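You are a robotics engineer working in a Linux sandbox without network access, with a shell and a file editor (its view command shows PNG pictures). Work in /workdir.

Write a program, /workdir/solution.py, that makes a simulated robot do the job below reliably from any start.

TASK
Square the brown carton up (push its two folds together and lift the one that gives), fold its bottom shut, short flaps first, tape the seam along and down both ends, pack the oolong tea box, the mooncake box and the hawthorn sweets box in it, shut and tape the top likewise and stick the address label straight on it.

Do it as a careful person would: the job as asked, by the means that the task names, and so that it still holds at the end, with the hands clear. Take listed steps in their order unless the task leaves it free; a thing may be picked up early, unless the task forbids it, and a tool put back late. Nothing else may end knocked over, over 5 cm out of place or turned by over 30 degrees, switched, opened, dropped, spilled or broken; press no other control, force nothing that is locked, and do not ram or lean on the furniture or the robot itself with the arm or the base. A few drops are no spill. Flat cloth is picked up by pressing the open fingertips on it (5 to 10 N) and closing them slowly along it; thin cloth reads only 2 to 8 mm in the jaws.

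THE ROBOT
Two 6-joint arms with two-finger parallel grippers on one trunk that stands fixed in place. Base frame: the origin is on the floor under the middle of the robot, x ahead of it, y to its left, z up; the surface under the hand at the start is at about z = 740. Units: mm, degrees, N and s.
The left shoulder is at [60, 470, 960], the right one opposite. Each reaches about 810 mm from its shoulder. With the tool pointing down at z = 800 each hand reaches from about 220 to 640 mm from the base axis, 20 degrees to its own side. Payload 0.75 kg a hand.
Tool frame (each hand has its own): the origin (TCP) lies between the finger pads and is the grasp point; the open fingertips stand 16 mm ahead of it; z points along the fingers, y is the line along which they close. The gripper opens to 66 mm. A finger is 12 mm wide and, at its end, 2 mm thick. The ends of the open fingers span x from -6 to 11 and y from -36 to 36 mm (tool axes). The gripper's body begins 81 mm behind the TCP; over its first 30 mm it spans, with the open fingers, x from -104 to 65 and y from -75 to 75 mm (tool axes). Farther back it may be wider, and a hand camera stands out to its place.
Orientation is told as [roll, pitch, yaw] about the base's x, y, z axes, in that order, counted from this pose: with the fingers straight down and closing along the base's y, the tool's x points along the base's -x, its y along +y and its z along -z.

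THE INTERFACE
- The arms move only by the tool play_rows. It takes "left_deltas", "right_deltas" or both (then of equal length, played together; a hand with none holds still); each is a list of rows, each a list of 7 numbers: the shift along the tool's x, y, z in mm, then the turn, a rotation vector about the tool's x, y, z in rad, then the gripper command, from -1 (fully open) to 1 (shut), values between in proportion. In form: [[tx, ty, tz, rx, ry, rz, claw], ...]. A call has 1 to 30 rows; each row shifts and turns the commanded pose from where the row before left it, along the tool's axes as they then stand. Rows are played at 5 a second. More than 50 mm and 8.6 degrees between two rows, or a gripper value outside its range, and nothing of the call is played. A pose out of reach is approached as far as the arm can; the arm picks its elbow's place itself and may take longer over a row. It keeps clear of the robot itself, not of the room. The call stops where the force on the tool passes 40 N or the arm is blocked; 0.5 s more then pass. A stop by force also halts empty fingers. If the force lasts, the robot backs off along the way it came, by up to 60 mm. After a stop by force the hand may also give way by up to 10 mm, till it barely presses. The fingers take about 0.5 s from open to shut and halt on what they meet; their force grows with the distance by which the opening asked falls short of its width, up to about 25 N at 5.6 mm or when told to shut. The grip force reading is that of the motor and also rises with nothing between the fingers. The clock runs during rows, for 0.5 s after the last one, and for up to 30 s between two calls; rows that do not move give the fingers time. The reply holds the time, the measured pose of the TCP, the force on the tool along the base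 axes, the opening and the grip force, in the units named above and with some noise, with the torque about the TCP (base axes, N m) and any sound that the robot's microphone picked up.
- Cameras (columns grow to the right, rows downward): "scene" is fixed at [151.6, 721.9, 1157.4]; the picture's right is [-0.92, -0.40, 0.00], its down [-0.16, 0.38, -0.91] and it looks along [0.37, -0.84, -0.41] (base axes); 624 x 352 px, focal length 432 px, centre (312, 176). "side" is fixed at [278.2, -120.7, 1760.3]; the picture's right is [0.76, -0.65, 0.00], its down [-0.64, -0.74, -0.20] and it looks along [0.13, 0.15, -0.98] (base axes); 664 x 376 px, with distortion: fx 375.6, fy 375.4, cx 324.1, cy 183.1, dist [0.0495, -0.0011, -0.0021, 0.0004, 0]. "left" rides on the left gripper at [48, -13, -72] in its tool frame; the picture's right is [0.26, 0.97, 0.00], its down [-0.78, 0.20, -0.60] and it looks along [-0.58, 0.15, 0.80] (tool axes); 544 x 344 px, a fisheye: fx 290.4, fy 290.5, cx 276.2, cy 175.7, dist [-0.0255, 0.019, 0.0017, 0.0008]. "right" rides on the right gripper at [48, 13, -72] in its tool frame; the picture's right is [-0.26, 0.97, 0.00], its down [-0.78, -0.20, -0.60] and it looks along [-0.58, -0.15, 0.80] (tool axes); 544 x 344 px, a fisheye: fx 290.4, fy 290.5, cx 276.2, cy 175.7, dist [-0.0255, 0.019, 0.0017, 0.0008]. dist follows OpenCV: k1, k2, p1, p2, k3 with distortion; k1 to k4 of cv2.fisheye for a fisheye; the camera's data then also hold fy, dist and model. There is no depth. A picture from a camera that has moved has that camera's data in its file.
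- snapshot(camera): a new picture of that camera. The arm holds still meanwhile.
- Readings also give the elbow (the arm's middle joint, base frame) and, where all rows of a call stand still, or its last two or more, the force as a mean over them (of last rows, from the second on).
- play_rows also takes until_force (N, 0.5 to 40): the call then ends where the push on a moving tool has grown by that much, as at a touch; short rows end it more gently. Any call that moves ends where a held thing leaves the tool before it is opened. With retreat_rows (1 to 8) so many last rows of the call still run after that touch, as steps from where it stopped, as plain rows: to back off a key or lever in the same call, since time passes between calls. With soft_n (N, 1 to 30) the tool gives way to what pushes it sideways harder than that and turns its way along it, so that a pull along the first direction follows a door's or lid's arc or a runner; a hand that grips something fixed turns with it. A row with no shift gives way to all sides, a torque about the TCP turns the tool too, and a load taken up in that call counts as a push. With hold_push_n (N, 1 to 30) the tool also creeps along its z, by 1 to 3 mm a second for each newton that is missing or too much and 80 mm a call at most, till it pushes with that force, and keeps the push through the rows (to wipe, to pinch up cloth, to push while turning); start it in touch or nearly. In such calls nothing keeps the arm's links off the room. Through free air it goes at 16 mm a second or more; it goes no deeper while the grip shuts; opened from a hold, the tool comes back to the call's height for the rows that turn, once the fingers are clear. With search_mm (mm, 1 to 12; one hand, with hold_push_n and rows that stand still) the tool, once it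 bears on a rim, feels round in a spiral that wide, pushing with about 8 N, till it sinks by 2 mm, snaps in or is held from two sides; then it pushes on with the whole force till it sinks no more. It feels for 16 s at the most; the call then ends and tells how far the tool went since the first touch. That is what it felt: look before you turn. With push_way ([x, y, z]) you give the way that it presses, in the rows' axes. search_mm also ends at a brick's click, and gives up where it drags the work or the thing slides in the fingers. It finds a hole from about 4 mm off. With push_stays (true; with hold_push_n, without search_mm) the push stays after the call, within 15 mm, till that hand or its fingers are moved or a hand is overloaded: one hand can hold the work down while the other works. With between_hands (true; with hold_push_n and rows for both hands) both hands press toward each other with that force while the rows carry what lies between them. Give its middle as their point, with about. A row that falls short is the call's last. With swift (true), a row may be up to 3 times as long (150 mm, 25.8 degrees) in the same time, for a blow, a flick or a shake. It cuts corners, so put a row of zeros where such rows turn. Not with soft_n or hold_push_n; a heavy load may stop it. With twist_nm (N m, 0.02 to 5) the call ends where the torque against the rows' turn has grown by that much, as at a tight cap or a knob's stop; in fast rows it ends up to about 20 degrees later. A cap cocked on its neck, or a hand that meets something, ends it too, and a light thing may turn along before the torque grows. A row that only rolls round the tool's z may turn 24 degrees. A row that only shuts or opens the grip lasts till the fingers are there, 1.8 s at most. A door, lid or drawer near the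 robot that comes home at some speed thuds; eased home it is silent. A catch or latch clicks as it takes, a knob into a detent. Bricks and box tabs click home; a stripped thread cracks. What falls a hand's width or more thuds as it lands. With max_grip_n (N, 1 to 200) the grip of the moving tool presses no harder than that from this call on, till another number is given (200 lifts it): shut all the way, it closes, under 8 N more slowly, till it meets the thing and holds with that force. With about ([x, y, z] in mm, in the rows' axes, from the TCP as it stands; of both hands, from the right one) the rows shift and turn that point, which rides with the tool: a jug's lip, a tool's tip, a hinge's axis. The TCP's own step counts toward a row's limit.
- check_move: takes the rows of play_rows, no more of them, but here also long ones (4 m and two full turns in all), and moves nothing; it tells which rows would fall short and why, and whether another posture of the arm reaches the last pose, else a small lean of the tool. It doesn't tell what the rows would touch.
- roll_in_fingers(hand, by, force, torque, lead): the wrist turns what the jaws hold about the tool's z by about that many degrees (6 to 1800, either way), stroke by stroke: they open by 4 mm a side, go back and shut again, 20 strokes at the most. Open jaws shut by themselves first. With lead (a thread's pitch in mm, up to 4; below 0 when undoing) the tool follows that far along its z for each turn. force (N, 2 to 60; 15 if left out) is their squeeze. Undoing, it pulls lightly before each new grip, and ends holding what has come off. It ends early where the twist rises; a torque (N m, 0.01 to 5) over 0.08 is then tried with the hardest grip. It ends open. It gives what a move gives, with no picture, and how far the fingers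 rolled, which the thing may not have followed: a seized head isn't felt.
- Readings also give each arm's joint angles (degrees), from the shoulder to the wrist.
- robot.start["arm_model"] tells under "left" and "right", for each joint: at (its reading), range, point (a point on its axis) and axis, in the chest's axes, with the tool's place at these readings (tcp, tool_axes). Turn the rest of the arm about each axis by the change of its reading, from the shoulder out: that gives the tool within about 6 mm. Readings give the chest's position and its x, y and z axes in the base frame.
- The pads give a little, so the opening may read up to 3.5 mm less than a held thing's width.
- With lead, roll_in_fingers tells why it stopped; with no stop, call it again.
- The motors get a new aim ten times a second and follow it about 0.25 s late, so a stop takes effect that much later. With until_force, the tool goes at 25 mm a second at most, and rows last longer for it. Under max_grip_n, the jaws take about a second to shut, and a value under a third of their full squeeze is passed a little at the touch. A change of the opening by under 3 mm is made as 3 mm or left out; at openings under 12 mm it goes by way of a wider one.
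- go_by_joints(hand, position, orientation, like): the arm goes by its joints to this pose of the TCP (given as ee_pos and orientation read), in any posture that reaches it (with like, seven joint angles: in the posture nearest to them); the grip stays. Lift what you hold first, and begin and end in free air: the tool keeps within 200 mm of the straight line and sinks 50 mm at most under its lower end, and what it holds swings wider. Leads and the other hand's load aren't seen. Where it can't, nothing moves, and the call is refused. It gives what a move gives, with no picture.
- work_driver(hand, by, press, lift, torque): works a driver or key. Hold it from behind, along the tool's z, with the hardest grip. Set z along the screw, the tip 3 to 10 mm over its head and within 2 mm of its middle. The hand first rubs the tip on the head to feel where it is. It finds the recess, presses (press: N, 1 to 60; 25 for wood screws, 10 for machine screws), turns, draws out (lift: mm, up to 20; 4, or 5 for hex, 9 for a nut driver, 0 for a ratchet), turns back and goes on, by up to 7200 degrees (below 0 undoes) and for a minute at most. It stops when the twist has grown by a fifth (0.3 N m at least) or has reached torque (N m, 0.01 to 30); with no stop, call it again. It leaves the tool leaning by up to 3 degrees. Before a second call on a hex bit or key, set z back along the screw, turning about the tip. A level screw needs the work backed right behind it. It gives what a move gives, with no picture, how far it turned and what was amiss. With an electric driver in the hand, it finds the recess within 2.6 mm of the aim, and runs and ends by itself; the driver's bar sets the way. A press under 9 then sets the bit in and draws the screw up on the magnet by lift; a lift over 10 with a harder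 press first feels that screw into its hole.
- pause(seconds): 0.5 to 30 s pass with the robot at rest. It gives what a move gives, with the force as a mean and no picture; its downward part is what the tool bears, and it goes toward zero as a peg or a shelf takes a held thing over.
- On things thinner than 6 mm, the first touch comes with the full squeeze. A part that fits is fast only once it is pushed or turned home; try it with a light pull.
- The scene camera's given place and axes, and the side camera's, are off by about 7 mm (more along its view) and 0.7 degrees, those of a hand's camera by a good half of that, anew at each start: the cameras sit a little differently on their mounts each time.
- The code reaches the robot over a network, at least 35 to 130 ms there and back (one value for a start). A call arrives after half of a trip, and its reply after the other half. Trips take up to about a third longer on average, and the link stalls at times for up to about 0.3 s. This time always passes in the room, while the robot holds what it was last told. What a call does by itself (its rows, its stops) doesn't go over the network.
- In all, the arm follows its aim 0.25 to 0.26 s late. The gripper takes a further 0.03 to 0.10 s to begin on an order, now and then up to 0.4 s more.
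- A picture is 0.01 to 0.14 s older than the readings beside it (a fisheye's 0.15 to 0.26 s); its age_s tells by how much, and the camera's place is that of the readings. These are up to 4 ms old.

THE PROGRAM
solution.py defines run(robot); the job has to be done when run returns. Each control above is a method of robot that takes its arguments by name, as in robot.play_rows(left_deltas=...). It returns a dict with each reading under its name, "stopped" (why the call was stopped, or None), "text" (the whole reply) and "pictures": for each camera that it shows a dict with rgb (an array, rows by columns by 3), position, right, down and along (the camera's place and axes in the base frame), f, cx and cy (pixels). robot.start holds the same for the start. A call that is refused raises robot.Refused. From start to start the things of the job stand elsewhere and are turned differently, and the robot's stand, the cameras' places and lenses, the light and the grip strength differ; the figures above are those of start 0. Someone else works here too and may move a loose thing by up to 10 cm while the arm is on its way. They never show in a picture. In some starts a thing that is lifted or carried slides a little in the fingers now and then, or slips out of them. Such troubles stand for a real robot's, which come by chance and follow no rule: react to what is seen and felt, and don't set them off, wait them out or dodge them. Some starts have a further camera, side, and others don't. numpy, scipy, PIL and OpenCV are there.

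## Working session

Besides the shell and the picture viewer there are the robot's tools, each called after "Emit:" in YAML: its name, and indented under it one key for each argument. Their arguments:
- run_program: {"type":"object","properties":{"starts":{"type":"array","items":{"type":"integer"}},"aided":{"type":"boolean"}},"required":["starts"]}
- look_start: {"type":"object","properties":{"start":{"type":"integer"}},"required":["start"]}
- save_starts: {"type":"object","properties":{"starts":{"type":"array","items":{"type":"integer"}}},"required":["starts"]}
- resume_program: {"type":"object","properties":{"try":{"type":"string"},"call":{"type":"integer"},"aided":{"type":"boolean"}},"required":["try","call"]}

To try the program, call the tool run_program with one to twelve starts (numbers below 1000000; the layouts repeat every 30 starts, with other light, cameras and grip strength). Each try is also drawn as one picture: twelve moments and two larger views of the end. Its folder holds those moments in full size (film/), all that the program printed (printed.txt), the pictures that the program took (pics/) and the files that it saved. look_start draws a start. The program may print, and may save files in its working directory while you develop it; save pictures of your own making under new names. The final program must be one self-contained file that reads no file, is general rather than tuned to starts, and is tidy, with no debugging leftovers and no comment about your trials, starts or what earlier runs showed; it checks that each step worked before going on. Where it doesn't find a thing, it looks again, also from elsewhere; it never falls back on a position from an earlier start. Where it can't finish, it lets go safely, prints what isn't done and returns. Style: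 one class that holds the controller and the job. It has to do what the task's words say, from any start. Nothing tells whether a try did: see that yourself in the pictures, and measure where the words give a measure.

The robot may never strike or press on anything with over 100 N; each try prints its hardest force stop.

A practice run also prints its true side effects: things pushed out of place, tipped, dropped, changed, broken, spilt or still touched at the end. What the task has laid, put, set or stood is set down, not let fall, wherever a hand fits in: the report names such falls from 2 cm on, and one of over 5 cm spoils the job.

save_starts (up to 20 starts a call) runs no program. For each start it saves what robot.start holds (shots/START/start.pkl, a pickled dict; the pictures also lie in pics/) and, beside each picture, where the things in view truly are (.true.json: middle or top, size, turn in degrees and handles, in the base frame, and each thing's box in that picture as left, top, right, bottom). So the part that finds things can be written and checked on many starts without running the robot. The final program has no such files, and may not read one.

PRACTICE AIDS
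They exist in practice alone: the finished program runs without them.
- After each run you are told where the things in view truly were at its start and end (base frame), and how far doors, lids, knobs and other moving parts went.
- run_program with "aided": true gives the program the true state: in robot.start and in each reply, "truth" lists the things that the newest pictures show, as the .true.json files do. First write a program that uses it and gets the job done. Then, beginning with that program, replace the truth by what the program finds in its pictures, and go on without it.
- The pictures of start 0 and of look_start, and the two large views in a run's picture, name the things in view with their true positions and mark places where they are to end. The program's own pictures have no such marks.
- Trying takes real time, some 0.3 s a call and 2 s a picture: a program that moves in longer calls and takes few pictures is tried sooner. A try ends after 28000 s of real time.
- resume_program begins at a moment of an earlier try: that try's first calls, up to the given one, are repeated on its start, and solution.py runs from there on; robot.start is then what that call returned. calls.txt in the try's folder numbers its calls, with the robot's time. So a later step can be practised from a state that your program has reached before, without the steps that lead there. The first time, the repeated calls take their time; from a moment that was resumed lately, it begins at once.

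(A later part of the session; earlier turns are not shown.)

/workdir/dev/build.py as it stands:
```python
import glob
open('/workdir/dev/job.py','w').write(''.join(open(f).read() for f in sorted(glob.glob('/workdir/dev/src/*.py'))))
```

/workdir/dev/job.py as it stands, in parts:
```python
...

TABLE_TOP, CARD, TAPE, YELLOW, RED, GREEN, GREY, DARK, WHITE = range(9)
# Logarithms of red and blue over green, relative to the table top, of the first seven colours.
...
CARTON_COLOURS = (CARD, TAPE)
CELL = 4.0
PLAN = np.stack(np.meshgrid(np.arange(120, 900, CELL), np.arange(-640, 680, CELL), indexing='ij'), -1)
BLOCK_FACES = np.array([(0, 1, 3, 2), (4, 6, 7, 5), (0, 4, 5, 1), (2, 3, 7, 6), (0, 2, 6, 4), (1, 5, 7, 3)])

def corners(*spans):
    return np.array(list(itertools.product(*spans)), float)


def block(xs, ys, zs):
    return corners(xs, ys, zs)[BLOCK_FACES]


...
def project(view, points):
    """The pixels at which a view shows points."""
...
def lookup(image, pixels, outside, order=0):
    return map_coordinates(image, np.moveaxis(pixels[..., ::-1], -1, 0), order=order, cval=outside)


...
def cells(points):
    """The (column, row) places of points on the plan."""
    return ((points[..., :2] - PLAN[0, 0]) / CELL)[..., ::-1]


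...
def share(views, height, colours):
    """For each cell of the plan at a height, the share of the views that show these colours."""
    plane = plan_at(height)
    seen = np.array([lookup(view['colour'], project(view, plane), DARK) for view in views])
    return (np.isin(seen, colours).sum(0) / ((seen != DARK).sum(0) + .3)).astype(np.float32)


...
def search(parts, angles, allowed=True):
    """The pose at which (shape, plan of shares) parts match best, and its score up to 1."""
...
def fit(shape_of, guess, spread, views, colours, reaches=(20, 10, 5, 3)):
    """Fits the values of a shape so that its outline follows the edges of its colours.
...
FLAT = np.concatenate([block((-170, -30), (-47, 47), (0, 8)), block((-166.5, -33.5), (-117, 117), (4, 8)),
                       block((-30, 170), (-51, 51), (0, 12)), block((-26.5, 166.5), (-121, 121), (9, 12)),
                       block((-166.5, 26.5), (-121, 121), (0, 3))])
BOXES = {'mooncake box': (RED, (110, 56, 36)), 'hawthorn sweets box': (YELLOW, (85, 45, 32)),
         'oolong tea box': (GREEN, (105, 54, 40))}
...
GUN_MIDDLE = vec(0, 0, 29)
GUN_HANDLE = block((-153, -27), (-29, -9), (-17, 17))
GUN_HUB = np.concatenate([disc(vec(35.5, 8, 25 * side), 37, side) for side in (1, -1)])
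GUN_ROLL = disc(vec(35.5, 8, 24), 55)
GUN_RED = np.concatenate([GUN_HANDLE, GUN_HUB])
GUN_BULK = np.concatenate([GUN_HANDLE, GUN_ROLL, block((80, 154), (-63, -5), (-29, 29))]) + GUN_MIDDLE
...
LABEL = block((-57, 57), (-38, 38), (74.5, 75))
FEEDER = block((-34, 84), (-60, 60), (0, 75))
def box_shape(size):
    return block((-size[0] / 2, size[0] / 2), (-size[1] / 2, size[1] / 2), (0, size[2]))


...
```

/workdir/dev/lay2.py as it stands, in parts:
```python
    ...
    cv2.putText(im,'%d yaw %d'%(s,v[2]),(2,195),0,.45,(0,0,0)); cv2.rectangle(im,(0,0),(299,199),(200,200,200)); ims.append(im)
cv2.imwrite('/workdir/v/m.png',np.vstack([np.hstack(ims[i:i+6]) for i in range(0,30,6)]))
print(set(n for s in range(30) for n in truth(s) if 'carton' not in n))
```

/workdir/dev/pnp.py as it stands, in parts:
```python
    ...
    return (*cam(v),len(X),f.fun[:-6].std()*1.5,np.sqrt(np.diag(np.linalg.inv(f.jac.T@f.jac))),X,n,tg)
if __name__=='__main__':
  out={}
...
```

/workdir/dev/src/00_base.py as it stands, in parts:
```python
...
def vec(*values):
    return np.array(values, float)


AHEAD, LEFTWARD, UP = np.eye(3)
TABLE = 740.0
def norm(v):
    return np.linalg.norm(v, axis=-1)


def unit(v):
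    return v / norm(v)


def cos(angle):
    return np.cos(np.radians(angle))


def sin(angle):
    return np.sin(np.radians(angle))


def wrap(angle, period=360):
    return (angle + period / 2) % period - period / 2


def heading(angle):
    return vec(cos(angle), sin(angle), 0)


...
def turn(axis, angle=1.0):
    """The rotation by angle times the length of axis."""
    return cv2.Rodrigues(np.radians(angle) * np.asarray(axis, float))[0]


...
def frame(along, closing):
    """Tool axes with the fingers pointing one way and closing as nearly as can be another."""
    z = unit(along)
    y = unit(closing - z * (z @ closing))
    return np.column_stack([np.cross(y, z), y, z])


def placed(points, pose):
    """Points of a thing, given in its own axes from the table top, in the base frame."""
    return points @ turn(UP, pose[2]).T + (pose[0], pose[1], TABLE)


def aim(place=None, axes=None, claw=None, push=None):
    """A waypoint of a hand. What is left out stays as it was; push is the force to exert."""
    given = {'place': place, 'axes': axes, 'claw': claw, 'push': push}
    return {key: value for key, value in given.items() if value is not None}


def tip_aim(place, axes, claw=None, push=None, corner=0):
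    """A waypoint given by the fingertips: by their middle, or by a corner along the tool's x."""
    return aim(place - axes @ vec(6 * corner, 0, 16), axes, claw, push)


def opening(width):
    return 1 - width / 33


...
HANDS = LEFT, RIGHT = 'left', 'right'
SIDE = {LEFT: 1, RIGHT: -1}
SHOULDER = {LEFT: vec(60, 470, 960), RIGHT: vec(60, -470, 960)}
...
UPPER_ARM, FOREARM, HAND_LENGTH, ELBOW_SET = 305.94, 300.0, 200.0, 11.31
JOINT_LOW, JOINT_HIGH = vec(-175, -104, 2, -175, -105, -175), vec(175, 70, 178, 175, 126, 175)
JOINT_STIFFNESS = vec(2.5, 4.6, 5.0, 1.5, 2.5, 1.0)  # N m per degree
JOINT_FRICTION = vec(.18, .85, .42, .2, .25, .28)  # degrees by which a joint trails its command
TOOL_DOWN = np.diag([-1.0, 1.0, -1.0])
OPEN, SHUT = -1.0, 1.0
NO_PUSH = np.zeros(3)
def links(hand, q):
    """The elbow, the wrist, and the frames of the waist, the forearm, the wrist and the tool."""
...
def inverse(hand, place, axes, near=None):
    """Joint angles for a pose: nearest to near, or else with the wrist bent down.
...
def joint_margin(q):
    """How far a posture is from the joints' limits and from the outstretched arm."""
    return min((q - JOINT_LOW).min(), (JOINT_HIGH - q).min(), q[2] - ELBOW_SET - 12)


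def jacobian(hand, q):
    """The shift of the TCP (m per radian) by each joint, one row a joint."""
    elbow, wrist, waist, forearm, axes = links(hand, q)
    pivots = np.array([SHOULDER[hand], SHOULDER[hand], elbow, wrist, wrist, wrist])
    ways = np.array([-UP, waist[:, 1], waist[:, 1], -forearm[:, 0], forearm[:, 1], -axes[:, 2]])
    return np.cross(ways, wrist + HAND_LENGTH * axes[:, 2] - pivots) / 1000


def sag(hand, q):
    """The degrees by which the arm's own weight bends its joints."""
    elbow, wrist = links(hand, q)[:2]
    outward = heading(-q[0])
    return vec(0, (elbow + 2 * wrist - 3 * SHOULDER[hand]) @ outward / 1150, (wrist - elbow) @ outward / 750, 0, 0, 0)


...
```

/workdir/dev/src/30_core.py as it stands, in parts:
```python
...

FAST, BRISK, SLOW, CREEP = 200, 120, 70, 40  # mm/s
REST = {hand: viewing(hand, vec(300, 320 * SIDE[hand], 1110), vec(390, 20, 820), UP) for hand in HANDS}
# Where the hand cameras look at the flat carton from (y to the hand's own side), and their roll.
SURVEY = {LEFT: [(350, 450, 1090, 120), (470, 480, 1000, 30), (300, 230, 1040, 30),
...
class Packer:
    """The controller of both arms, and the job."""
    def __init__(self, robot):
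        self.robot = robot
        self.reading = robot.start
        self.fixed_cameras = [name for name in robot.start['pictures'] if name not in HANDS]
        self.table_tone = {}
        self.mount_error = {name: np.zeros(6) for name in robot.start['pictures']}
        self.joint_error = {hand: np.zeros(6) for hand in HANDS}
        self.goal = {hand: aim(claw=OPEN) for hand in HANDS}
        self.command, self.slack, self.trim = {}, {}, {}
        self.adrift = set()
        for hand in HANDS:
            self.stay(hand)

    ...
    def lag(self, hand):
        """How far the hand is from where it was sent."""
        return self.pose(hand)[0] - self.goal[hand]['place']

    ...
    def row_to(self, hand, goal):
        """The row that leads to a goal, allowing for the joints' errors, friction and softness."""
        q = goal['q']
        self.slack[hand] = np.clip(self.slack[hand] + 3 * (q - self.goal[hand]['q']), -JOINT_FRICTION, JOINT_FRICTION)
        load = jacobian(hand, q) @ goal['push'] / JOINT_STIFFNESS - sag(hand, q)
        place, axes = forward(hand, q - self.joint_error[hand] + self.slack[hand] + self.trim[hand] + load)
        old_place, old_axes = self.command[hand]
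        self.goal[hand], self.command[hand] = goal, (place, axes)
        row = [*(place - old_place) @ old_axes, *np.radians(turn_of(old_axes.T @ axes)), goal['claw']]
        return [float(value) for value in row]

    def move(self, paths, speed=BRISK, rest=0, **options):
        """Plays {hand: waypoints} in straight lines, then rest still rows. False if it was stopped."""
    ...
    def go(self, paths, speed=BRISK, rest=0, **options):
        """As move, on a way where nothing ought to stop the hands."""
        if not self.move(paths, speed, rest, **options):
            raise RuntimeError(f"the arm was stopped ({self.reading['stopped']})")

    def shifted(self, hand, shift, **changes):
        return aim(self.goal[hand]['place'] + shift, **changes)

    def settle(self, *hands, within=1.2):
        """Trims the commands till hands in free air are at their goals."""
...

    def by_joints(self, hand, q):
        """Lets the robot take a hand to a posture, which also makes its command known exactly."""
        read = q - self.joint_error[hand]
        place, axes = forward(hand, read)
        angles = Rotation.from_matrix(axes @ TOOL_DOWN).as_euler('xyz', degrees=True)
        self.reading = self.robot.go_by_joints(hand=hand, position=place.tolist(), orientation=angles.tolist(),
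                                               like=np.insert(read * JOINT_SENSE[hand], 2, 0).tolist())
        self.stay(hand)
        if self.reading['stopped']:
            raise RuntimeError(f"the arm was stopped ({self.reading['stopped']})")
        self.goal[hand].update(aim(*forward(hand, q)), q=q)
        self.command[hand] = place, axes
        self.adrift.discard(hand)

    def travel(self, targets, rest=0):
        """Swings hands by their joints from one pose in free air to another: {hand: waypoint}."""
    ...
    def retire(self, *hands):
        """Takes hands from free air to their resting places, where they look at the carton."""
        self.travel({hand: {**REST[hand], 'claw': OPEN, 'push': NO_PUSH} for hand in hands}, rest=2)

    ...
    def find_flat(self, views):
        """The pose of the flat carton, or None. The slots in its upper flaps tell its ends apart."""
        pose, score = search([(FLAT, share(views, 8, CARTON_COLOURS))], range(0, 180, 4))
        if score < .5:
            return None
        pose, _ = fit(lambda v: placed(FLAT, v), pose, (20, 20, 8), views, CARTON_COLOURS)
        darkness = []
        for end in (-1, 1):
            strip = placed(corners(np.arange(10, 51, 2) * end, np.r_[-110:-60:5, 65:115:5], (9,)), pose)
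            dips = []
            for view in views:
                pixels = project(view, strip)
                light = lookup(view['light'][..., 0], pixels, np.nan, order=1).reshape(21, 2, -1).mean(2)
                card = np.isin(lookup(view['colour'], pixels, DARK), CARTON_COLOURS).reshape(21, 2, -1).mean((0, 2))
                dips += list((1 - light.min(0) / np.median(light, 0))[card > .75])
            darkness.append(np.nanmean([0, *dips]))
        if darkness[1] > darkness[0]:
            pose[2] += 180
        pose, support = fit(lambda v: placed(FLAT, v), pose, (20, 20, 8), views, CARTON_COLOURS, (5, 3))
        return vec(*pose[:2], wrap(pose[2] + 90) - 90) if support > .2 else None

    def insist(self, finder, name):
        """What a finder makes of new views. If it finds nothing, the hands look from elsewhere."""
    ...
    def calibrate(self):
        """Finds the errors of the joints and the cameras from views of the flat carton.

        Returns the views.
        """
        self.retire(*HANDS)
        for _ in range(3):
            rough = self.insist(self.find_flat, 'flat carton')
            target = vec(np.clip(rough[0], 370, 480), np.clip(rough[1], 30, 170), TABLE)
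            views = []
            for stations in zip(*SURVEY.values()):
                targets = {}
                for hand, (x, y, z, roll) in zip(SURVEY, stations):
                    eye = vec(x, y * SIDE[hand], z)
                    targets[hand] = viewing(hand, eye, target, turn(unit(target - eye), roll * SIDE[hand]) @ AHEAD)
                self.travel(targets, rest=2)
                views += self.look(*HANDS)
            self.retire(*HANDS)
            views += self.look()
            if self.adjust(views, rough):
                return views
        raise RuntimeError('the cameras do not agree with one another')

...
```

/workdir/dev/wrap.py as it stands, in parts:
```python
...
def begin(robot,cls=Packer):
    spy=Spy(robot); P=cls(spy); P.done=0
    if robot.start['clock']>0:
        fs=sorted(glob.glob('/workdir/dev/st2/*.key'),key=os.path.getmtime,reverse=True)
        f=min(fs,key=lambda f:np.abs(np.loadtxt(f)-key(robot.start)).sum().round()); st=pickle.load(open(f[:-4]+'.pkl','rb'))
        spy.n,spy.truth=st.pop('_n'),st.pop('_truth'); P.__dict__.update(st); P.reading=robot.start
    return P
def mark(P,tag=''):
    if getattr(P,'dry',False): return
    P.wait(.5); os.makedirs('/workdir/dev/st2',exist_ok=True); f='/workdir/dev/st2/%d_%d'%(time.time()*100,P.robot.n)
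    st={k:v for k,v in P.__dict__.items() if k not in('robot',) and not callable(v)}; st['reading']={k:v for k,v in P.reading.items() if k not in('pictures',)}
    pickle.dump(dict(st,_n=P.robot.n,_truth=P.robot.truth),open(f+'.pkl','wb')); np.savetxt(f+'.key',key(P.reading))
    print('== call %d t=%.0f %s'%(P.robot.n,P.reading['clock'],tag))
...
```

```bash
cd /workdir
python3 - <<'E'
s=open('dev/src/00_base.py').read()
s=s.replace("@ outward / 1150","@ outward / 920").replace("vec(2.5, 4.6, 5.0, 1.5, 2.5, 1.0)","vec(2.3, 4.6, 4.5, 1.5, 2.5, 1.0)")
s=s.replace('''def jacobian(hand, q):
    """The shift of the TCP (m per radian) by each joint, one row a joint."""''','''def jacobian(hand, q, point):
    """The shift of a point of the tool frame (m per radian) by each joint, one row a joint."""''')
s=s.replace("wrist + HAND_LENGTH * axes[:, 2] - pivots) / 1000","wrist + axes @ (point + (0, 0, HAND_LENGTH)) - pivots) / 1000")
s=s.replace('''def sag(hand, q):''','''def reaches(hand, waypoint, margin=4):
    """Whether a waypoint lies within the joints' range, away from the straight wrist."""
    q = inverse(hand, waypoint['place'], waypoint['axes'])
    return joint_margin(q) > margin and q[4] > 8


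def leaning(way, tilt, closing):
    """Tool axes with the fingers down and the wrist tilted a level way."""
    return frame(-UP * cos(tilt) - way * sin(tilt), closing)


def sag(hand, q):''')
s=s.replace('''def corners(*spans)''','''def corners(*spans)''')
open('dev/src/00_base.py','w').write(s)

s=open('dev/src/10_vision.py').read()
s=s.replace("GREY, DARK, WHITE = range(9)","GREY, DARK, WHITE, UNSEEN = range(10)")
s=s.replace('''    seen = np.array([lookup(view['colour'], project(view, plane), DARK) for view in views])
    return (np.isin(seen, colours).sum(0) / ((seen != DARK).sum(0) + .3)).astype(np.float32)
''','''    seen = np.array([lookup(view['colour'], project(view, plane), UNSEEN) for view in views])
    hits = np.isin(seen, colours)
    return (hits.sum(0) / ((hits | ~np.isin(seen, (DARK, UNSEEN))).sum(0) + .3)).astype(np.float32)


def footprint(shape, margin=0):
    """The cells of the plan that lie under a shape or within a margin of it."""
    mask = np.zeros(PLAN.shape[:2], np.uint8)
    for quad in cells(shape):
        cv2.fillPoly(mask, [np.int32(quad * 16)], 1, shift=4)
    return room(mask > 0) <= margin


def room(taken):
    """For each cell of the plan, the distance to the nearest one that is taken."""
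    return CELL * distance_transform_edt(~taken)
''')
open('dev/src/10_vision.py','w').write(s)

s=open('dev/src/20_things.py').read()
s=s.rstrip('\n')+'''


def carton_shape(upper, lower, corner=90):
    """The opened carton about its middle, with its long walls along x and its flaps at both ends of z.

    upper and lower are the flaps' inward angles at the walls toward -y, +x, +y and -x.
    """
    slant = 70 * heading(corner)
    posts = [-100 * AHEAD - slant, 100 * AHEAD - slant, 100 * AHEAD + slant, -100 * AHEAD + slant]
    parts = []
    for i, post in enumerate(posts):
        side = posts[(i + 1) % 4] - post
        hinge = SHORT_HINGE if i % 2 else LONG_HINGE
        panels = [block((0, 3), (0, norm(side)), (-hinge, hinge))]
        for end, angle in (1, upper[i]), (-1, lower[i]):
            flap = block((0, 3), (3.5, norm(side) - 3.5), sorted((0, 70 * end)))
            panels.append(flap @ turn(LEFTWARD, angle * end) + UP * hinge * end)
        parts.append(np.concatenate(panels) @ [np.cross(unit(side), UP), unit(side), UP] + post)
    return np.concatenate(parts)


def lying_carton(corner, far=STRAIGHT):
    """The carton on a long wall, about that wall's middle, with open flaps toward -y."""
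    return (carton_shape(STRAIGHT, far, corner) + 70 * heading(corner)) @ turn(AHEAD, 90).T + 3 * UP


def standing_carton(upper, level):
    """The carton on end, with its middle at the level ON_FLAPS or ON_BOTTOM."""
    return carton_shape(upper, STRAIGHT if level == ON_FLAPS else FOLDED) + UP * level


def hand_points(width):
    """Points on the surface of a hand in the tool frame, with its fingers so far open."""
    fingers = [corners((-6 - .34 * back, 6 + .34 * back), vec(-1, 1) * (width / 2 + 2 + .32 * back), (16 - back,))
               for back in (0, 16, 36, 56, 76)]
    return np.concatenate([*fingers, corners((-22, 22), (-75, -38, 0, 38, 75), (-81, -112)),
                           corners((45, 65), (-30, 0, 30), (-82, -103)),
                           corners((-65, -92, -120), (-30, 30), (-110, -150)),
                           corners((-35, 35), (-35, 35), (-150, -195, -235))])


'''
s=s.replace("BOXES = {","""LONG_HINGE, SHORT_HINGE = 51, 47  # from the middle of the walls
ON_FLAPS, ON_BOTTOM = LONG_HINGE + 70, LONG_HINGE + 3  # heights of that middle over the table
STRAIGHT, FOLDED = (0, 0, 0, 0), (90, 90, 90, 90)
BOXES = {""")
open('dev/src/20_things.py','w').write(s)

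s=open('dev/src/30_core.py').read()
s=s.replace("load = jacobian(hand, q) @ goal['push']","load = jacobian(hand, q, self.contact[hand]) @ goal['push']")
s=s.replace("        self.adrift = set()\n","        self.contact = {hand: FINGERTIPS for hand in HANDS}\n        self.adrift = set()\n        self.furniture = None\n        self.things = {}\n")
s=s.replace("FAST, BRISK,","FINGERTIPS = vec(0, 0, 16)\nFAST, BRISK,")
s=s.replace('''    def by_joints(self, hand, q):''','''    def bear(self, pushes):
        """Creeps hands on till they rest on something and exert these forces: {hand: force}."""
        for _ in range(6):
            before = {hand: self.pose(hand)[0] for hand in pushes}
            self.go({hand: [self.shifted(hand, unit(push) * (self.lag(hand) @ unit(push)), push=push)]
                     for hand, push in pushes.items()}, CREEP, rest=1)
            if all((self.pose(hand)[0] - before[hand]) @ unit(push) < .7 for hand, push in pushes.items()):
                return

    def by_joints(self, hand, q):''')
open('dev/src/30_core.py','w').write(s)
E
cat > dev/src/40_table.py <<'E'
    # ---------------------------------------------------------------------------- the table

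    def survey(self):
        """Calibrates, finds the things, and maps what else stands on the table."""
        views = self.calibrate()
        for name, finder in self.finders().items():
            self.things[name] = finder(views) or self.insist(finder, name)
        known = np.any([footprint(placed(*thing), 10) for thing in self.things.values()], 0)
        self.table_top = cv2.medianBlur(np.uint8((share(views, 0, (TABLE_TOP,)) > .2) | known), 5) > 0
        behind = room(self.table_top | (PLAN[..., 0] < 500))
        self.furniture = np.where(behind > 0, np.minimum(20 + 1.4 * behind, 270), 0)
        self.furniture[PLAN[..., 0] < SHELF_FRONT] = SHELF_HEIGHT
        self.gun_home = self.things['gun'][1]

    def finders(self):
        """For each thing, what turns views into its (shape, pose), or into None."""
        return {'carton': self.find_flat, 'gun': self.find_gun, 'feeder': self.find_feeder,
                **{name: lambda views, name=name: self.find_box(name, views) for name in BOXES}}

    def find_gun(self, views):
        parts = [(GUN_HANDLE, share(views, 44, (RED,))), (GUN_HUB, share(views, 54, (RED,))),
                 (GUN_ROLL, share(views, 50, (RED, TAPE, YELLOW)))]
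        pose, score = search(parts, range(0, 360, 6))
        pose, support = fit(lambda v: placed(GUN_RED + GUN_MIDDLE, v), pose, (15, 15, 8), views, (RED,), NEARBY)
        return (GUN_BULK, pose) if score > .4 and support > .5 else None

    def find_feeder(self, views):
        parts = [(LABEL, share(views, 75, (WHITE,))), (FEEDER, share(views, 60, (WHITE, GREY, DARK)))]
        pose, score = search(parts, range(-90, 90, 5), room(share(views, 0, (TABLE_TOP,)) > .5) < 70)
        pose, support = fit(lambda v: placed(LABEL, v), pose, (15, 15, 10), views, (WHITE,), NEARBY)
        return (np.concatenate([LABEL, FEEDER]), pose) if score > .5 and support > .5 else None

    def find_box(self, name, views):
        """A box on the table, lying flat or, after a fall, on another face."""
        colour, (length, width, height) = BOXES[name]
        allowed = ~footprint(placed(*self.things['gun']), 10)
        found = []
        for size in (length, width, height), (length, height, width), (width, height, length):
            shape = box_shape(size)
            pose, score = search([(shape, share(views, .8 * size[2], (colour,)))], range(0, 180, 6), allowed)
            pose, support = fit(lambda v: placed(shape, v), pose, (15, 15, 15), views, (colour,), NEARBY)
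            if score > .35 and support > .5:
                found.append((support, shape, pose))
                if support > .8:
                    break
        return max(found, key=lambda entry: entry[0])[1:] if found else None

    def relief(self, *without):
        """The height of what stands on each cell of the plan, with a margin round it."""
        heights = self.furniture
        for name, (shape, pose) in self.things.items():
            if name not in without:
                heights = np.maximum(heights, footprint(placed(shape, pose), 4) * shape[..., 2].max())
        return heights

    def is_clear(self, hand, waypoint, width, relief):
        """Whether a hand reaches a waypoint without meeting anything in a relief."""
        points = waypoint['place'] + hand_points(width) @ waypoint['axes'].T
        return reaches(hand, waypoint) and (points[:, 2] - TABLE - lookup(relief, cells(points), 0)).min() > 3

    # -------------------------------------------------------------------------------- boxes

    def box_grips(self, name, hands, tilts, sideways=(0,)):
        """The ways to take a box across its width, best first: (hand, point, axes) in its own frame."""
        shape, pose = self.things[name]
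        length, width, height = np.ptp(shape, axis=(0, 1))
        relief = self.relief(name)
        grips = []
        for hand, tilt, side, shift, flip in itertools.product(hands, tilts, sideways, (0, .25, -.25), (0, 180)):
            axes = turn(UP, flip) @ turn(AHEAD, side) @ turn(LEFTWARD, tilt) @ TOOL_DOWN
            grip = hand, turn(UP, flip) @ vec(shift * length, 0, height - 5 - abs(tilt) / 6), axes
            if self.can_hold(grip, pose, width, relief):
                roll = inverse(hand, *self.gripping(grip, pose).values())[5]
                cost = abs(tilt) + 2 * abs(side) + 60 * abs(shift) + 40 * (hand == LEFT) + abs(roll) / 50
                grips.append((cost, grip))
        return [grip for _, grip in sorted(grips, key=lambda entry: entry[0])]

    def gripping(self, grip, pose, lift=0):
        _, point, axes = grip
        return aim(placed(point, pose) + UP * lift, turn(UP, pose[2]) @ axes)

    def can_hold(self, grip, pose, width, relief):
        return all(self.is_clear(grip[0], self.gripping(grip, pose, lift), min(66, width + 14), relief)
                   for lift in (0, HOVER))

    def take_box(self, name, grip):
        """Takes a box and lifts it. False, with the hand open above it, if it moved or slipped."""
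        hand, (shape, pose) = grip[0], self.things[name]
        width = np.ptp(shape[..., 1])
        self.travel({hand: {**self.gripping(grip, pose, HOVER), 'claw': OPEN}}, rest=2)
        for lift in 36, 0:
            seen, support = fit(lambda v: placed(shape, v), pose, (10, 10, 8), self.look(hand), BOXES[name][:1])
            if support < .5 or norm(seen - pose) > 15:
                self.go({hand: [self.gripping(grip, pose, HOVER)]})
                return False
            pose = seen
            self.things[name] = shape, pose
            self.go({hand: [self.gripping(grip, pose, 36)]}, rest=1)
            self.settle(hand)
        held = self.move({hand: [self.gripping(grip, pose)]}, CREEP) and self.lag(hand)[2] < 6
        if held:
            self.move({hand: [aim(claw=SHUT)]}, rest=5, max_grip_n=BOX_GRIP)
            held = self.holds(hand, width) and self.move({hand: [self.gripping(grip, pose, HOVER)]})
        if not (held and self.holds(hand, width)):
            self.move({hand: [aim(claw=OPEN), aim(), self.gripping(grip, pose, HOVER)]}, SLOW)
            return False
        return True

    def holds(self, hand, width):
        return abs(self.width(hand) - width + 1.5) < 5

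    def release(self, hand, width, lift):
        """Rests what the hand holds on what is under it, opens a little and rises."""
        self.bear({hand: -3 * UP})
        self.go({hand: [aim(claw=max(OPEN, opening(width + 10)))]}, rest=2)
        self.go({hand: [self.shifted(hand, 35 * UP, push=NO_PUSH)]}, SLOW)
        self.go({hand: [self.shifted(hand, (lift - 35) * UP)]})

    def find_again(self, name):
        self.retire(*HANDS)
        self.things[name] = self.insist(self.finders()[name], name)

    def parking(self, name, grip, zone):
        """The best pose outside a zone at which a grip can set a box down, and the right hand take it."""
        shape, _ = self.things[name]
        relief = self.relief(name)
        space = room((relief > 0) | ~self.table_top | zone)
        rim = corners(np.linspace(-1, 1, 5), (-1, 0, 1), (0,)) * np.ptp(shape, axis=(0, 1)) / 2
        poses = corners(np.arange(280, 540, 20), np.arange(-560, 100, 20), np.arange(-180, 180, 30))
        free = np.array([lookup(space, cells(placed(rim, pose)), 0).min() for pose in poses])
        cost = norm(poses[:, :2] - PARKING) - 8 * np.minimum(free, 45)
        cost += np.abs(wrap(poses[:, 2] - self.things[name][1][2])) / 4
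        upright = RIGHT, UP * shape[..., 2].max(), TOOL_DOWN
        for pose in poses[free > 12][np.argsort(cost[free > 12])]:
            if self.can_hold(grip, pose, 60, relief) and self.can_hold(upright, (*pose[:2], wrap(pose[2], 180)), 60, relief):
                return pose
        return None

    def shift_box(self, name, zone):
        """One try at moving a box out of a zone, to where the right hand takes it from straight above."""
        grips = self.box_grips(name, HANDS, (0, 15, -15, 30, -30, 45, -45, 55, -55), (0, 10, -10))
        for keep_out, grip in itertools.product((zone, False), grips[:4]):
            pose = self.parking(name, grip, keep_out)
            if pose is not None:
                break
        else:
            return
        hand, shape = grip[0], self.things[name][0]
        width = np.ptp(shape[..., 1])
        if self.take_box(name, grip) and self.carry(hand, self.gripping(grip, pose, HOVER), width):
            if self.move({hand: [self.gripping(grip, pose, 30)]}) and self.move({hand: [self.gripping(grip, pose, 2)]}, CREEP):
                self.release(hand, width, HOVER)
                self.things[name] = shape, pose
                if hand == LEFT:
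                    self.retire(LEFT)
                return
            self.move({hand: [aim(claw=OPEN), aim(), self.gripping(grip, pose, HOVER)]}, SLOW)
        self.find_again(name)

    def carry(self, hand, target, width):
        """Travels with something in the hand. False if it slipped out."""
        try:
            self.travel({hand: target})
        except RuntimeError:
            if self.width(hand) > width - 6 and 'force' in str(self.reading['stopped']):
                raise
            return False
        return self.holds(hand, width)

    def clear_zone(self, zone):
        """Moves the boxes that are in a zone, or that the right hand cannot take from straight above."""
        for attempt in range(10):
            awkward = [name for name in BOXES if (footprint(placed(*self.things[name])) & zone).any()
                       or not self.box_grips(name, (RIGHT,), (PACKING_TILT,))]
            if not awkward:
                return
            awkward.sort(key=lambda name: norm(self.things[name][1][:2] - PARKING))
            self.shift_box(awkward[attempt // 4 % len(awkward)], zone)
        raise RuntimeError('a box is in the way')

    # ---------------------------------------------------------------------- the flat carton

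    def plan_slide(self):
        """Poses along which the flat carton slides, clear of what must stay, to where it can be squared."""
        start = self.things['carton'][1]
        space = room(self.relief('carton', *BOXES) > 0)
        places = corners(np.arange(320, 520, 10), np.arange(-40, 260, 10))
        angles = np.linspace(start[2], SQUARING_POSE[2], 5 + int(abs(start[2] - SQUARING_POSE[2]) / 7))[1:]

        def crowding(points, angle):
            spots = places[:, None] + (points @ turn(UP, angle).T)[:, :2]
            return 30 * np.maximum(0, 22 - lookup(space, cells(spots), 0).min(1)) ** 2

        steps = norm(places[:, None] - places) ** 2
        cost, parents = norm(places - start[:2]) ** 2, []
        for angle in angles[:-1]:
            total = (cost + crowding(FLAT_RIM, angle))[:, None] + steps
            parents.append(total.argmin(0))
            cost = total.min(0)
        cost += crowding(SQUARING_ROOM, angles[-1]) + 2 * norm(places - SQUARING_POSE[:2]) ** 2
        path = [cost.argmin()]
        for parent in parents[::-1]:
            path.insert(0, parent[path[0]])
        return np.vstack([start, np.column_stack([places[path], angles])])

    def slide(self, path):
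        """Slides the flat carton along a path of poses under two fingertips."""
        spoke = 90 - (path[-1, 2] - path[0, 2]) / 2 - path[0, 2]
        paths = {}
        for hand in HANDS:
            spots = [placed(SIDE[hand] * 90 * heading(spoke) + 10 * UP, pose) for pose in path]
            home = unit((SHOULDER[hand] - np.mean(spots, 0)) * (1, 1, 0))
            for tilt in range(5, 60, 5):
                axes = leaning(home, tilt, -SIDE[hand] * AHEAD)
                if all(reaches(hand, tip_aim(spot + UP * lift, axes), 8) for spot in spots for lift in (0, HOVER)):
                    break
            paths[hand] = [tip_aim(spot + UP * 6 * sin(tilt), axes, SHUT) for spot in spots]
        self.travel({hand: {**paths[hand][0], 'place': paths[hand][0]['place'] + UP * HOVER} for hand in HANDS})
        self.go({hand: [self.shifted(hand, (25 - HOVER) * UP)] for hand in HANDS})
        self.go({hand: [self.shifted(hand, -22 * UP)] for hand in HANDS}, CREEP)
        self.bear({hand: -6 * UP for hand in HANDS})
        start = {hand: self.goal[hand]['place'] - paths[hand][0]['place'] for hand in HANDS}
        self.go({hand: [aim(point['place'] + start[hand]) for point in paths[hand][1:]] for hand in HANDS}, SLOW)
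        self.go({hand: [aim(push=NO_PUSH), self.shifted(hand, HOVER * UP)] for hand in HANDS})

    def lay_out(self):
        """Brings the flat carton to where it can be squared, with the boxes out of the way."""
        for _ in range(8):
            path = self.plan_slide()
            zone = np.any([footprint(placed(FLAT, pose), 12) for pose in path[1:]], 0)
            zone |= footprint(placed(FINGER_LANE, path[-1]), 12) | (norm(PLAN - WORK_POSE[:2]) < 150)
            self.clear_zone(zone)
            self.retire(*HANDS)
            views = self.look()
            moved = False
            for name, finder in self.finders().items():
                before = self.things[name][1]
                self.things[name] = finder(views) or self.things[name]
                moved |= norm(self.things[name][1][:2] - before[:2]) > 15
            if moved:
                continue
            if norm(path[-1, :2] - path[0, :2]) < 18 and abs(path[-1, 2] - path[0, 2]) < 6:
                return
            self.slide(path[np.abs(path[:, 2] - path[0, 2]) < 56])
            self.find_again('carton')
        raise RuntimeError('the flat carton does not come into place')

E
python3 - <<'E'
s=open('/workdir/dev/src/30_core.py').read()
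s=s.replace("        self.furniture = None\n","        self.table_top = self.furniture = self.gun_home = None\n")
s=s.replace('''"""The pose of the flat carton, or None. The slots in its upper flaps tell its ends apart."""''','''"""The flat carton. The slots between its upper flaps tell its ends apart."""''')
s=s.replace("return vec(*pose[:2], wrap(pose[2] + 90) - 90) if support > .2 else None","return (FLAT, vec(*pose[:2], wrap(pose[2] + 90) - 90)) if support > .2 else None")
s=s.replace("rough = self.insist(self.find_flat, 'flat carton')","_, rough = self.insist(self.find_flat, 'carton')")
s=s.replace("# Where the hand cameras look","""HOVER = 110
BOX_GRIP = 10
PACKING_TILT = 6
SHELF_FRONT, SHELF_HEIGHT = 192, 95
PARKING = vec(380, -330)
SQUARING_POSE = vec(420, 70, -90)
WORK_POSE = vec(375, 15, 50)
# Where the hand cameras look""")
open('/workdir/dev/src/30_core.py','w').write(s)
s=open('/workdir/dev/src/10_vision.py').read()
s=s.replace("CELL = 4.0\n","NEARBY = (10, 5, 3)  # pixels by which an edge is looked for, round by round\nCELL = 4.0\n")
open('/workdir/dev/src/10_vision.py','w').write(s)
s=open('/workdir/dev/src/20_things.py').read()
s=s.replace("LONG_HINGE, SHORT_HINGE = 51","""FLAT_RIM = np.concatenate([corners(np.linspace(-170, 170, 15), (-121, 121), (0,)),
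                           corners((-170, 170), np.linspace(-121, 121, 11), (0,))])
FINGER_LANE = block((-215, 260), (-45, 45), (0, 1))
SQUARING_ROOM = np.concatenate([FLAT_RIM, corners((-205, -190), (-30, 0, 30), (0,)),
                                corners((200, 230, 260, 290), (-70, 0, 70), (0,))])
LONG_HINGE, SHORT_HINGE = 51""")
open('/workdir/dev/src/20_things.py','w').write(s)
E
cat > dev/dry2.py <<'E'
"""kinematic dry run of the real program on saved start pictures: python3 dev/dry2.py first_step last_step starts..."""
import sys,pickle,copy; sys.path.insert(0,'/workdir/dev')
from wrap import *
def arm(h,q,w=40):
    e,wr,_,_,Q=links(h,q); p=wr+200*Q[:,2]; t=np.linspace(0,1,9)[:,None]
    P=hand_points(w); mid=np.concatenate([corners((0,),(-50,0,50),(-97,)),corners((-92,),(0,),(-130,)),corners((0,),(0,),(-30,-60,-130,-170,-210))])
    X=np.concatenate([p+P@Q.T,p+mid@Q.T,e+(wr-e)*t,SHOULDER[h]+(e-SHOULDER[h])*t]); return X,np.r_[np.zeros(len(P)),22,22,22,28,15,25,35,35,38,np.full(18,38)]
class Dry(Packer):
    dry=True
    def __init__(s,n):
        st=pickle.load(open(f'/workdir/shots/{n}/start.pkl','rb')); s.rows=0; s.calls=0; s.pics=0; s.worst={}; s.n=n
        class R:
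            start=st; Refused=KeyError; n=0; truth={}
            def snapshot(r,camera): return dict(pictures=st['pictures'])
            def play_rows(r,**k):
                s.calls+=1; rows=next(v for a,v in k.items() if 'deltas' in a); s.rows+=len(rows)+3
                for a,v in k.items():
                    if 'deltas' in a:
                        v=np.array(v); assert norm(v[:,:3]).max()<50 and np.degrees(norm(v[:,3:6]).max())<8.6,(norm(v[:,:3]).max(),np.degrees(norm(v[:,3:6]).max()))
                s.check(); return dict(st,stopped=None,text='heard: rip snap')
            def go_by_joints(r,**k): s.calls+=1; s.rows+=10; return dict(st,stopped=None,text='')
            def pause(r,seconds): s.rows+=5*seconds; return dict(st,stopped=None,text='')
        s.ready=False; s.track={h:[] for h in HANDS}; super().__init__(R()); s.V=Packer.look(s); s.ready=True; s.step=''
    def joints(s,h): return s.goal[h]['q'] if s.ready else super().joints(h)
    def row_to(s,h,g): s.track[h].append(g); return super().row_to(h,g)
    def note(s,k,v,info=''):
        if v<s.worst.get(k,(1e9,))[0]: s.worst[k]=(v,s.step,info)
    def check(s):
        fn=[f.name for f in traceback.extract_stack() if f.filename.endswith('job.py') and f.name not in('move','go')][-2:]; s.step='.'.join(fn)
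        rel=None if s.furniture is None else s.relief('carton',*BOXES,*(['gun'] if 'gun' in s.step or 'tape' in s.step else []),*(['feeder'] if 'label' in s.step else []))
        for i in range(max(map(len,s.track.values()))):
            G={h:s.track[h][i] if s.track[h] else s.goal[h] for h in HANDS}; B={h:arm(h,G[h]['q'],33*(1-G[h]['claw'])) for h in HANDS}
            if getattr(s,'gun_grip',None) is not None:
                p,Q=s.gun_grip; X=np.concatenate([corners(np.linspace(-150,-30,5),(-19,),(0,)),corners((35,),(8,),(0,))+33*np.array([heading(a) for a in range(0,360,45)]),corners((100,140),(-45,),(0,))])
                B[LEFT]=(np.vstack([B[LEFT][0],G[LEFT]['place']+(p+X@Q.T)@G[LEFT]['axes'].T]),np.r_[B[LEFT][1],np.full(5,18),np.full(10,28)])
            D=norm(B[LEFT][0][:,None]-B[RIGHT][0])-B[LEFT][1][:,None]-B[RIGHT][1]; s.note('arms',D.min(),np.unravel_index(D.argmin(),D.shape))
            for h in HANDS:
                if not s.track[h]: continue
                s.note('joint',joint_margin(G[h]['q']),(h[0],G[h]['q'].round())); s.note('q6',abs(G[h]['q'][4]),h[0])
                if rel is not None:
                    X,r=B[h]; H=lookup(rel,cells(X),0); c=np.where((H>0)|(np.arange(len(X))>19),X[:,2]-r-TABLE-H,99); s.note('room',c.min(),(h[0],int(c.argmin()),X[c.argmin()].round()))
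        s.track={h:[] for h in HANDS}
    def calibrate(s):
        s.adjust=lambda *a:True; s.insist=lambda f,n:f(s.V) or print('MISSING',n) or {'gun':(GUN_BULK,vec(450,400,10)),'feeder':(np.concatenate([LABEL,FEEDER]),vec(600,-250,0))}.get(n) or (box_shape(BOXES[n][1]),vec(330,-450,0)); super().calibrate(); return s.V
    def survey(s):
        super().survey(); s.finders=lambda:{n:(lambda V,n=n:s.things[n]) for n in s.things}; s.insist=lambda f,n:f(s.V); job.fit=lambda f,g,*a,**k:(np.array(g,float),1.)
    def look(s,*c): s.pics+=len(c) or 4; return s.V
    def holds(s,*a): return True
    def slide(s,path): super().slide(path); s.things['carton']=(FLAT,path[-1]); s.paths.append(path)
    def shift_box(s,n,z): b=s.things[n][1]; super().shift_box(n,z); s.moves.append((n[:3],b.round(),s.things[n][1].round()))
realfit=job.fit
def picture(P,start):
    im=np.dstack([255-np.minimum(P.furniture,120)*1.5]*3).astype(np.uint8); im[P.table_top]=(200,255,200)
    for T,c in((start,(255,0,0)),(P.things,(0,0,255))):
        for s,p in T.values(): cv2.polylines(im,list(np.int32(cells(placed(s,p)))),True,c)
    for path in P.paths:
        for p in path: cv2.polylines(im,[np.int32(cells(placed(block((-170,170),(-121,121),(0,1))[4],p)))],True,(0,160,160))
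    im=im[::-1,::-1][20:,30:-10].copy(); cv2.putText(im,str(P.n),(2,14),0,.5,(0,0,0)); return im
def report(P,tag):
    print(tag,'t=%d calls %d pics %d'%(P.rows/5,P.calls,P.pics),*['%s %.0f'%(k,v[0])+(' <%s %s>'%v[1:] if v[0]<{'arms':20,'joint':3,'q6':7,'room':8}[k] else '') for k,v in sorted(P.worst.items())]); P.worst={}
if __name__=='__main__':
    ims=[]
    for n in map(int,sys.argv[1:]) if sys.argv[1:] else range(30):
        job.fit=realfit; P=Dry(n); P.paths=[]; P.moves=[]
        try:
            P.survey(); start=dict(P.things); P.lay_out()
        except RuntimeError as e: print('FAIL',e)
        report(P,'%2d moves %d slides %d end %s'%(n,len(P.moves),len(P.paths),P.things['carton'][1].round())); ims.append(picture(P,start))
        P.robot=None; pickle.dump({k:v for k,v in P.__dict__.items() if not callable(v) and k not in('V','robot')},open(f'/tmp/lay{n}.pkl','wb'))
    ims+=[ims[0]*0]*(-len(ims)%6); cv2.imwrite('/workdir/v/m.png',np.vstack([np.hstack(ims[i:i+6]) for i in range(0,len(ims),6)]))
E
python3 dev/build.py && time python3 dev/dry2.py 2>&1 | sed 's/np.int64//g; s/array//g' | cut -c1-220
```

```text
MISSING gun
MISSING mooncake box
FAIL the right hand does not reach [445.  -5. 767.]
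 0 moves 1 slides 0 end [483. 138. -26.] t=71 calls 29 pics 22 arms 109 joint 11 q6 3 <lay_out.slide r> room -9 <lay_out.slide ('r', 60, ([433., -91., 731.]))>
MISSING gun
MISSING mooncake box
MISSING hawthorn sweets box
MISSING oolong tea box
FAIL a box is in the way
 1 moves 10 slides 0 end [543. 225.  -1.] t=38 calls 11 pics 16 arms 206 joint 26 q6 32
MISSING feeder
MISSING hawthorn sweets box
MISSING oolong tea box
FAIL a box is in the way
 2 moves 10 slides 0 end [414.  99. -86.] t=57 calls 24 pics 18 arms 183 joint 17 q6 27 room 46
MISSING gun
MISSING hawthorn sweets box
MISSING oolong tea box
FAIL a box is in the way
 3 moves 10 slides 0 end [519.  97. -82.] t=59 calls 24 pics 18 arms 185 joint 16 q6 22 room 46
MISSING gun
MISSING hawthorn sweets box
MISSING oolong tea box
FAIL a box is in the way
 4 moves 10 slides 0 end [ 390.   68. -110.] t=59 calls 24 pics 18 arms 191 joint 15 q6 27 room 46
MISSING mooncake box
MISSING oolong tea box
FAIL a box is in the way
 5 moves 10 slides 0 end [392.  57. -73.] t=37 calls 11 pics 16 arms 177 joint 15 q6 25
MISSING gun
MISSING feeder
MISSING mooncake box
MISSING hawthorn sweets box
MISSING oolong tea box
FAIL a box is in the way
 6 moves 10 slides 0 end [452. 150. -19.] t=38 calls 11 pics 16 arms 99 joint 22 q6 31
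MISSING gun
 7 moves 0 slides 1 end [420.  70. -90.] t=60 calls 20 pics 24 arms 62 joint 15 q6 19 room 44
MISSING gun
MISSING mooncake box
MISSING hawthorn sweets box
MISSING oolong tea box
FAIL a box is in the way
 8 moves 10 slides 0 end [395.  86. -91.] t=38 calls 11 pics 16 arms 143 joint 15 q6 28
MISSING gun
MISSING mooncake box
MISSING oolong tea box
FAIL a box is in the way
 9 moves 10 slides 0 end [480. 168.   9.] t=38 calls 11 pics 16 arms 168 joint 26 q6 32
MISSING gun
FAIL a box is in the way
10 moves 10 slides 0 end [ 387.   88. -104.] t=58 calls 24 pics 18 arms 163 joint 14 q6 29 room 50
MISSING gun
11 moves 1 slides 1 end [430.  80. -90.] t=85 calls 33 pics 26 arms 93 joint 8 q6 22 room 41
MISSING mooncake box
MISSING hawthorn sweets box
MISSING oolong tea box
FAIL a box is in the way
12 moves 10 slides 0 end [ 387.   30. -133.] t=38 calls 11 pics 16 arms 167 joint 14 q6 24
MISSING feeder
MISSING hawthorn sweets box
MISSING oolong tea box
FAIL a box is in the way
13 moves 10 slides 0 end [421. 108. -90.] t=38 calls 11 pics 16 arms 193 joint 18 q6 28
MISSING mooncake box
MISSING oolong tea box
FAIL a box is in the way
14 moves 10 slides 0 end [ 384.   25. -124.] t=37 calls 11 pics 16 arms 195 joint 14 q6 25
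MISSING mooncake box
MISSING oolong tea box
FAIL a box is in the way
15 moves 10 slides 0 end [ 432.   86. -200.] t=38 calls 11 pics 16 arms 164 joint 19 q6 24
MISSING gun
MISSING feeder
MISSING mooncake box
MISSING hawthorn sweets box
MISSING oolong tea box
FAIL a box is in the way
16 moves 10 slides 0 end [487.  80. -89.] t=38 calls 11 pics 16 arms 181 joint 24 q6 20
MISSING hawthorn sweets box
MISSING oolong tea box
FAIL a box is in the way
17 moves 10 slides 0 end [ 383.  112. -102.] t=58 calls 24 pics 18 arms 132 joint 12 q6 32 room 7 <shift_box.take_box ('r', 14, ([ 545., -158.,  822.]))>
MISSING mooncake box
MISSING hawthorn sweets box
MISSING oolong tea box
FAIL a box is in the way
18 moves 10 slides 0 end [ 411.   95. -176.] t=38 calls 11 pics 16 arms 126 joint 17 q6 27
MISSING gun
MISSING mooncake box
MISSING hawthorn sweets box
MISSING oolong tea box
FAIL a box is in the way
19 moves 10 slides 0 end [433. 128.  -2.] t=37 calls 11 pics 16 arms 188 joint 20 q6 29
MISSING gun
MISSING feeder
MISSING mooncake box
MISSING hawthorn sweets box
MISSING oolong tea box
FAIL a box is in the way
20 moves 10 slides 0 end [364.   3. -98.] t=37 calls 11 pics 16 arms 195 joint 13 q6 27
MISSING hawthorn sweets box
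MISSING oolong tea box
FAIL a box is in the way
21 moves 10 slides 0 end [471.  80.   3.] t=60 calls 24 pics 18 arms 190 joint 4 q6 20 room 46
MISSING hawthorn sweets box
MISSING oolong tea box
FAIL a box is in the way
22 moves 10 slides 0 end [473.  48. -78.] t=38 calls 11 pics 16 arms 187 joint 23 q6 15
MISSING oolong tea box
FAIL a box is in the way
23 moves 10 slides 0 end [429.  93. -60.] t=57 calls 24 pics 18 arms 144 joint 19 q6 25 room 46
MISSING hawthorn sweets box
MISSING oolong tea box
FAIL a box is in the way
24 moves 10 slides 0 end [482. 146. -84.] t=38 calls 11 pics 16 arms 202 joint 26 q6 29
MISSING gun
MISSING oolong tea box
25 moves 0 slides 1 end [420.  90. -90.] t=61 calls 20 pics 24 arms 76 joint 12 q6 23 room 32
MISSING gun
MISSING mooncake box
MISSING hawthorn sweets box
FAIL a box is in the way
26 moves 10 slides 0 end [366. 118. -98.] t=57 calls 24 pics 18 arms 98 joint 13 q6 34 room 64
MISSING feeder
MISSING mooncake box
MISSING hawthorn sweets box
FAIL a box is in the way
27 moves 10 slides 0 end [476. 113. -91.] t=57 calls 24 pics 18 arms 141 joint 24 q6 25 room 50
MISSING gun
MISSING feeder
MISSING mooncake box
28 moves 0 slides 2 end [420.  70. -90.] t=83 calls 28 pics 28 arms 61 joint 9 q6 23 room 42
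MISSING gun
MISSING feeder
MISSING mooncake box
MISSING hawthorn sweets box
FAIL a box is in the way
29 moves 10 slides 0 end [473. 174.  10.] t=57 calls 24 pics 18 arms 160 joint 25 q6 31 room 50
real	2m58.881s
user	2m53.400s
sys	0m2.083s
```

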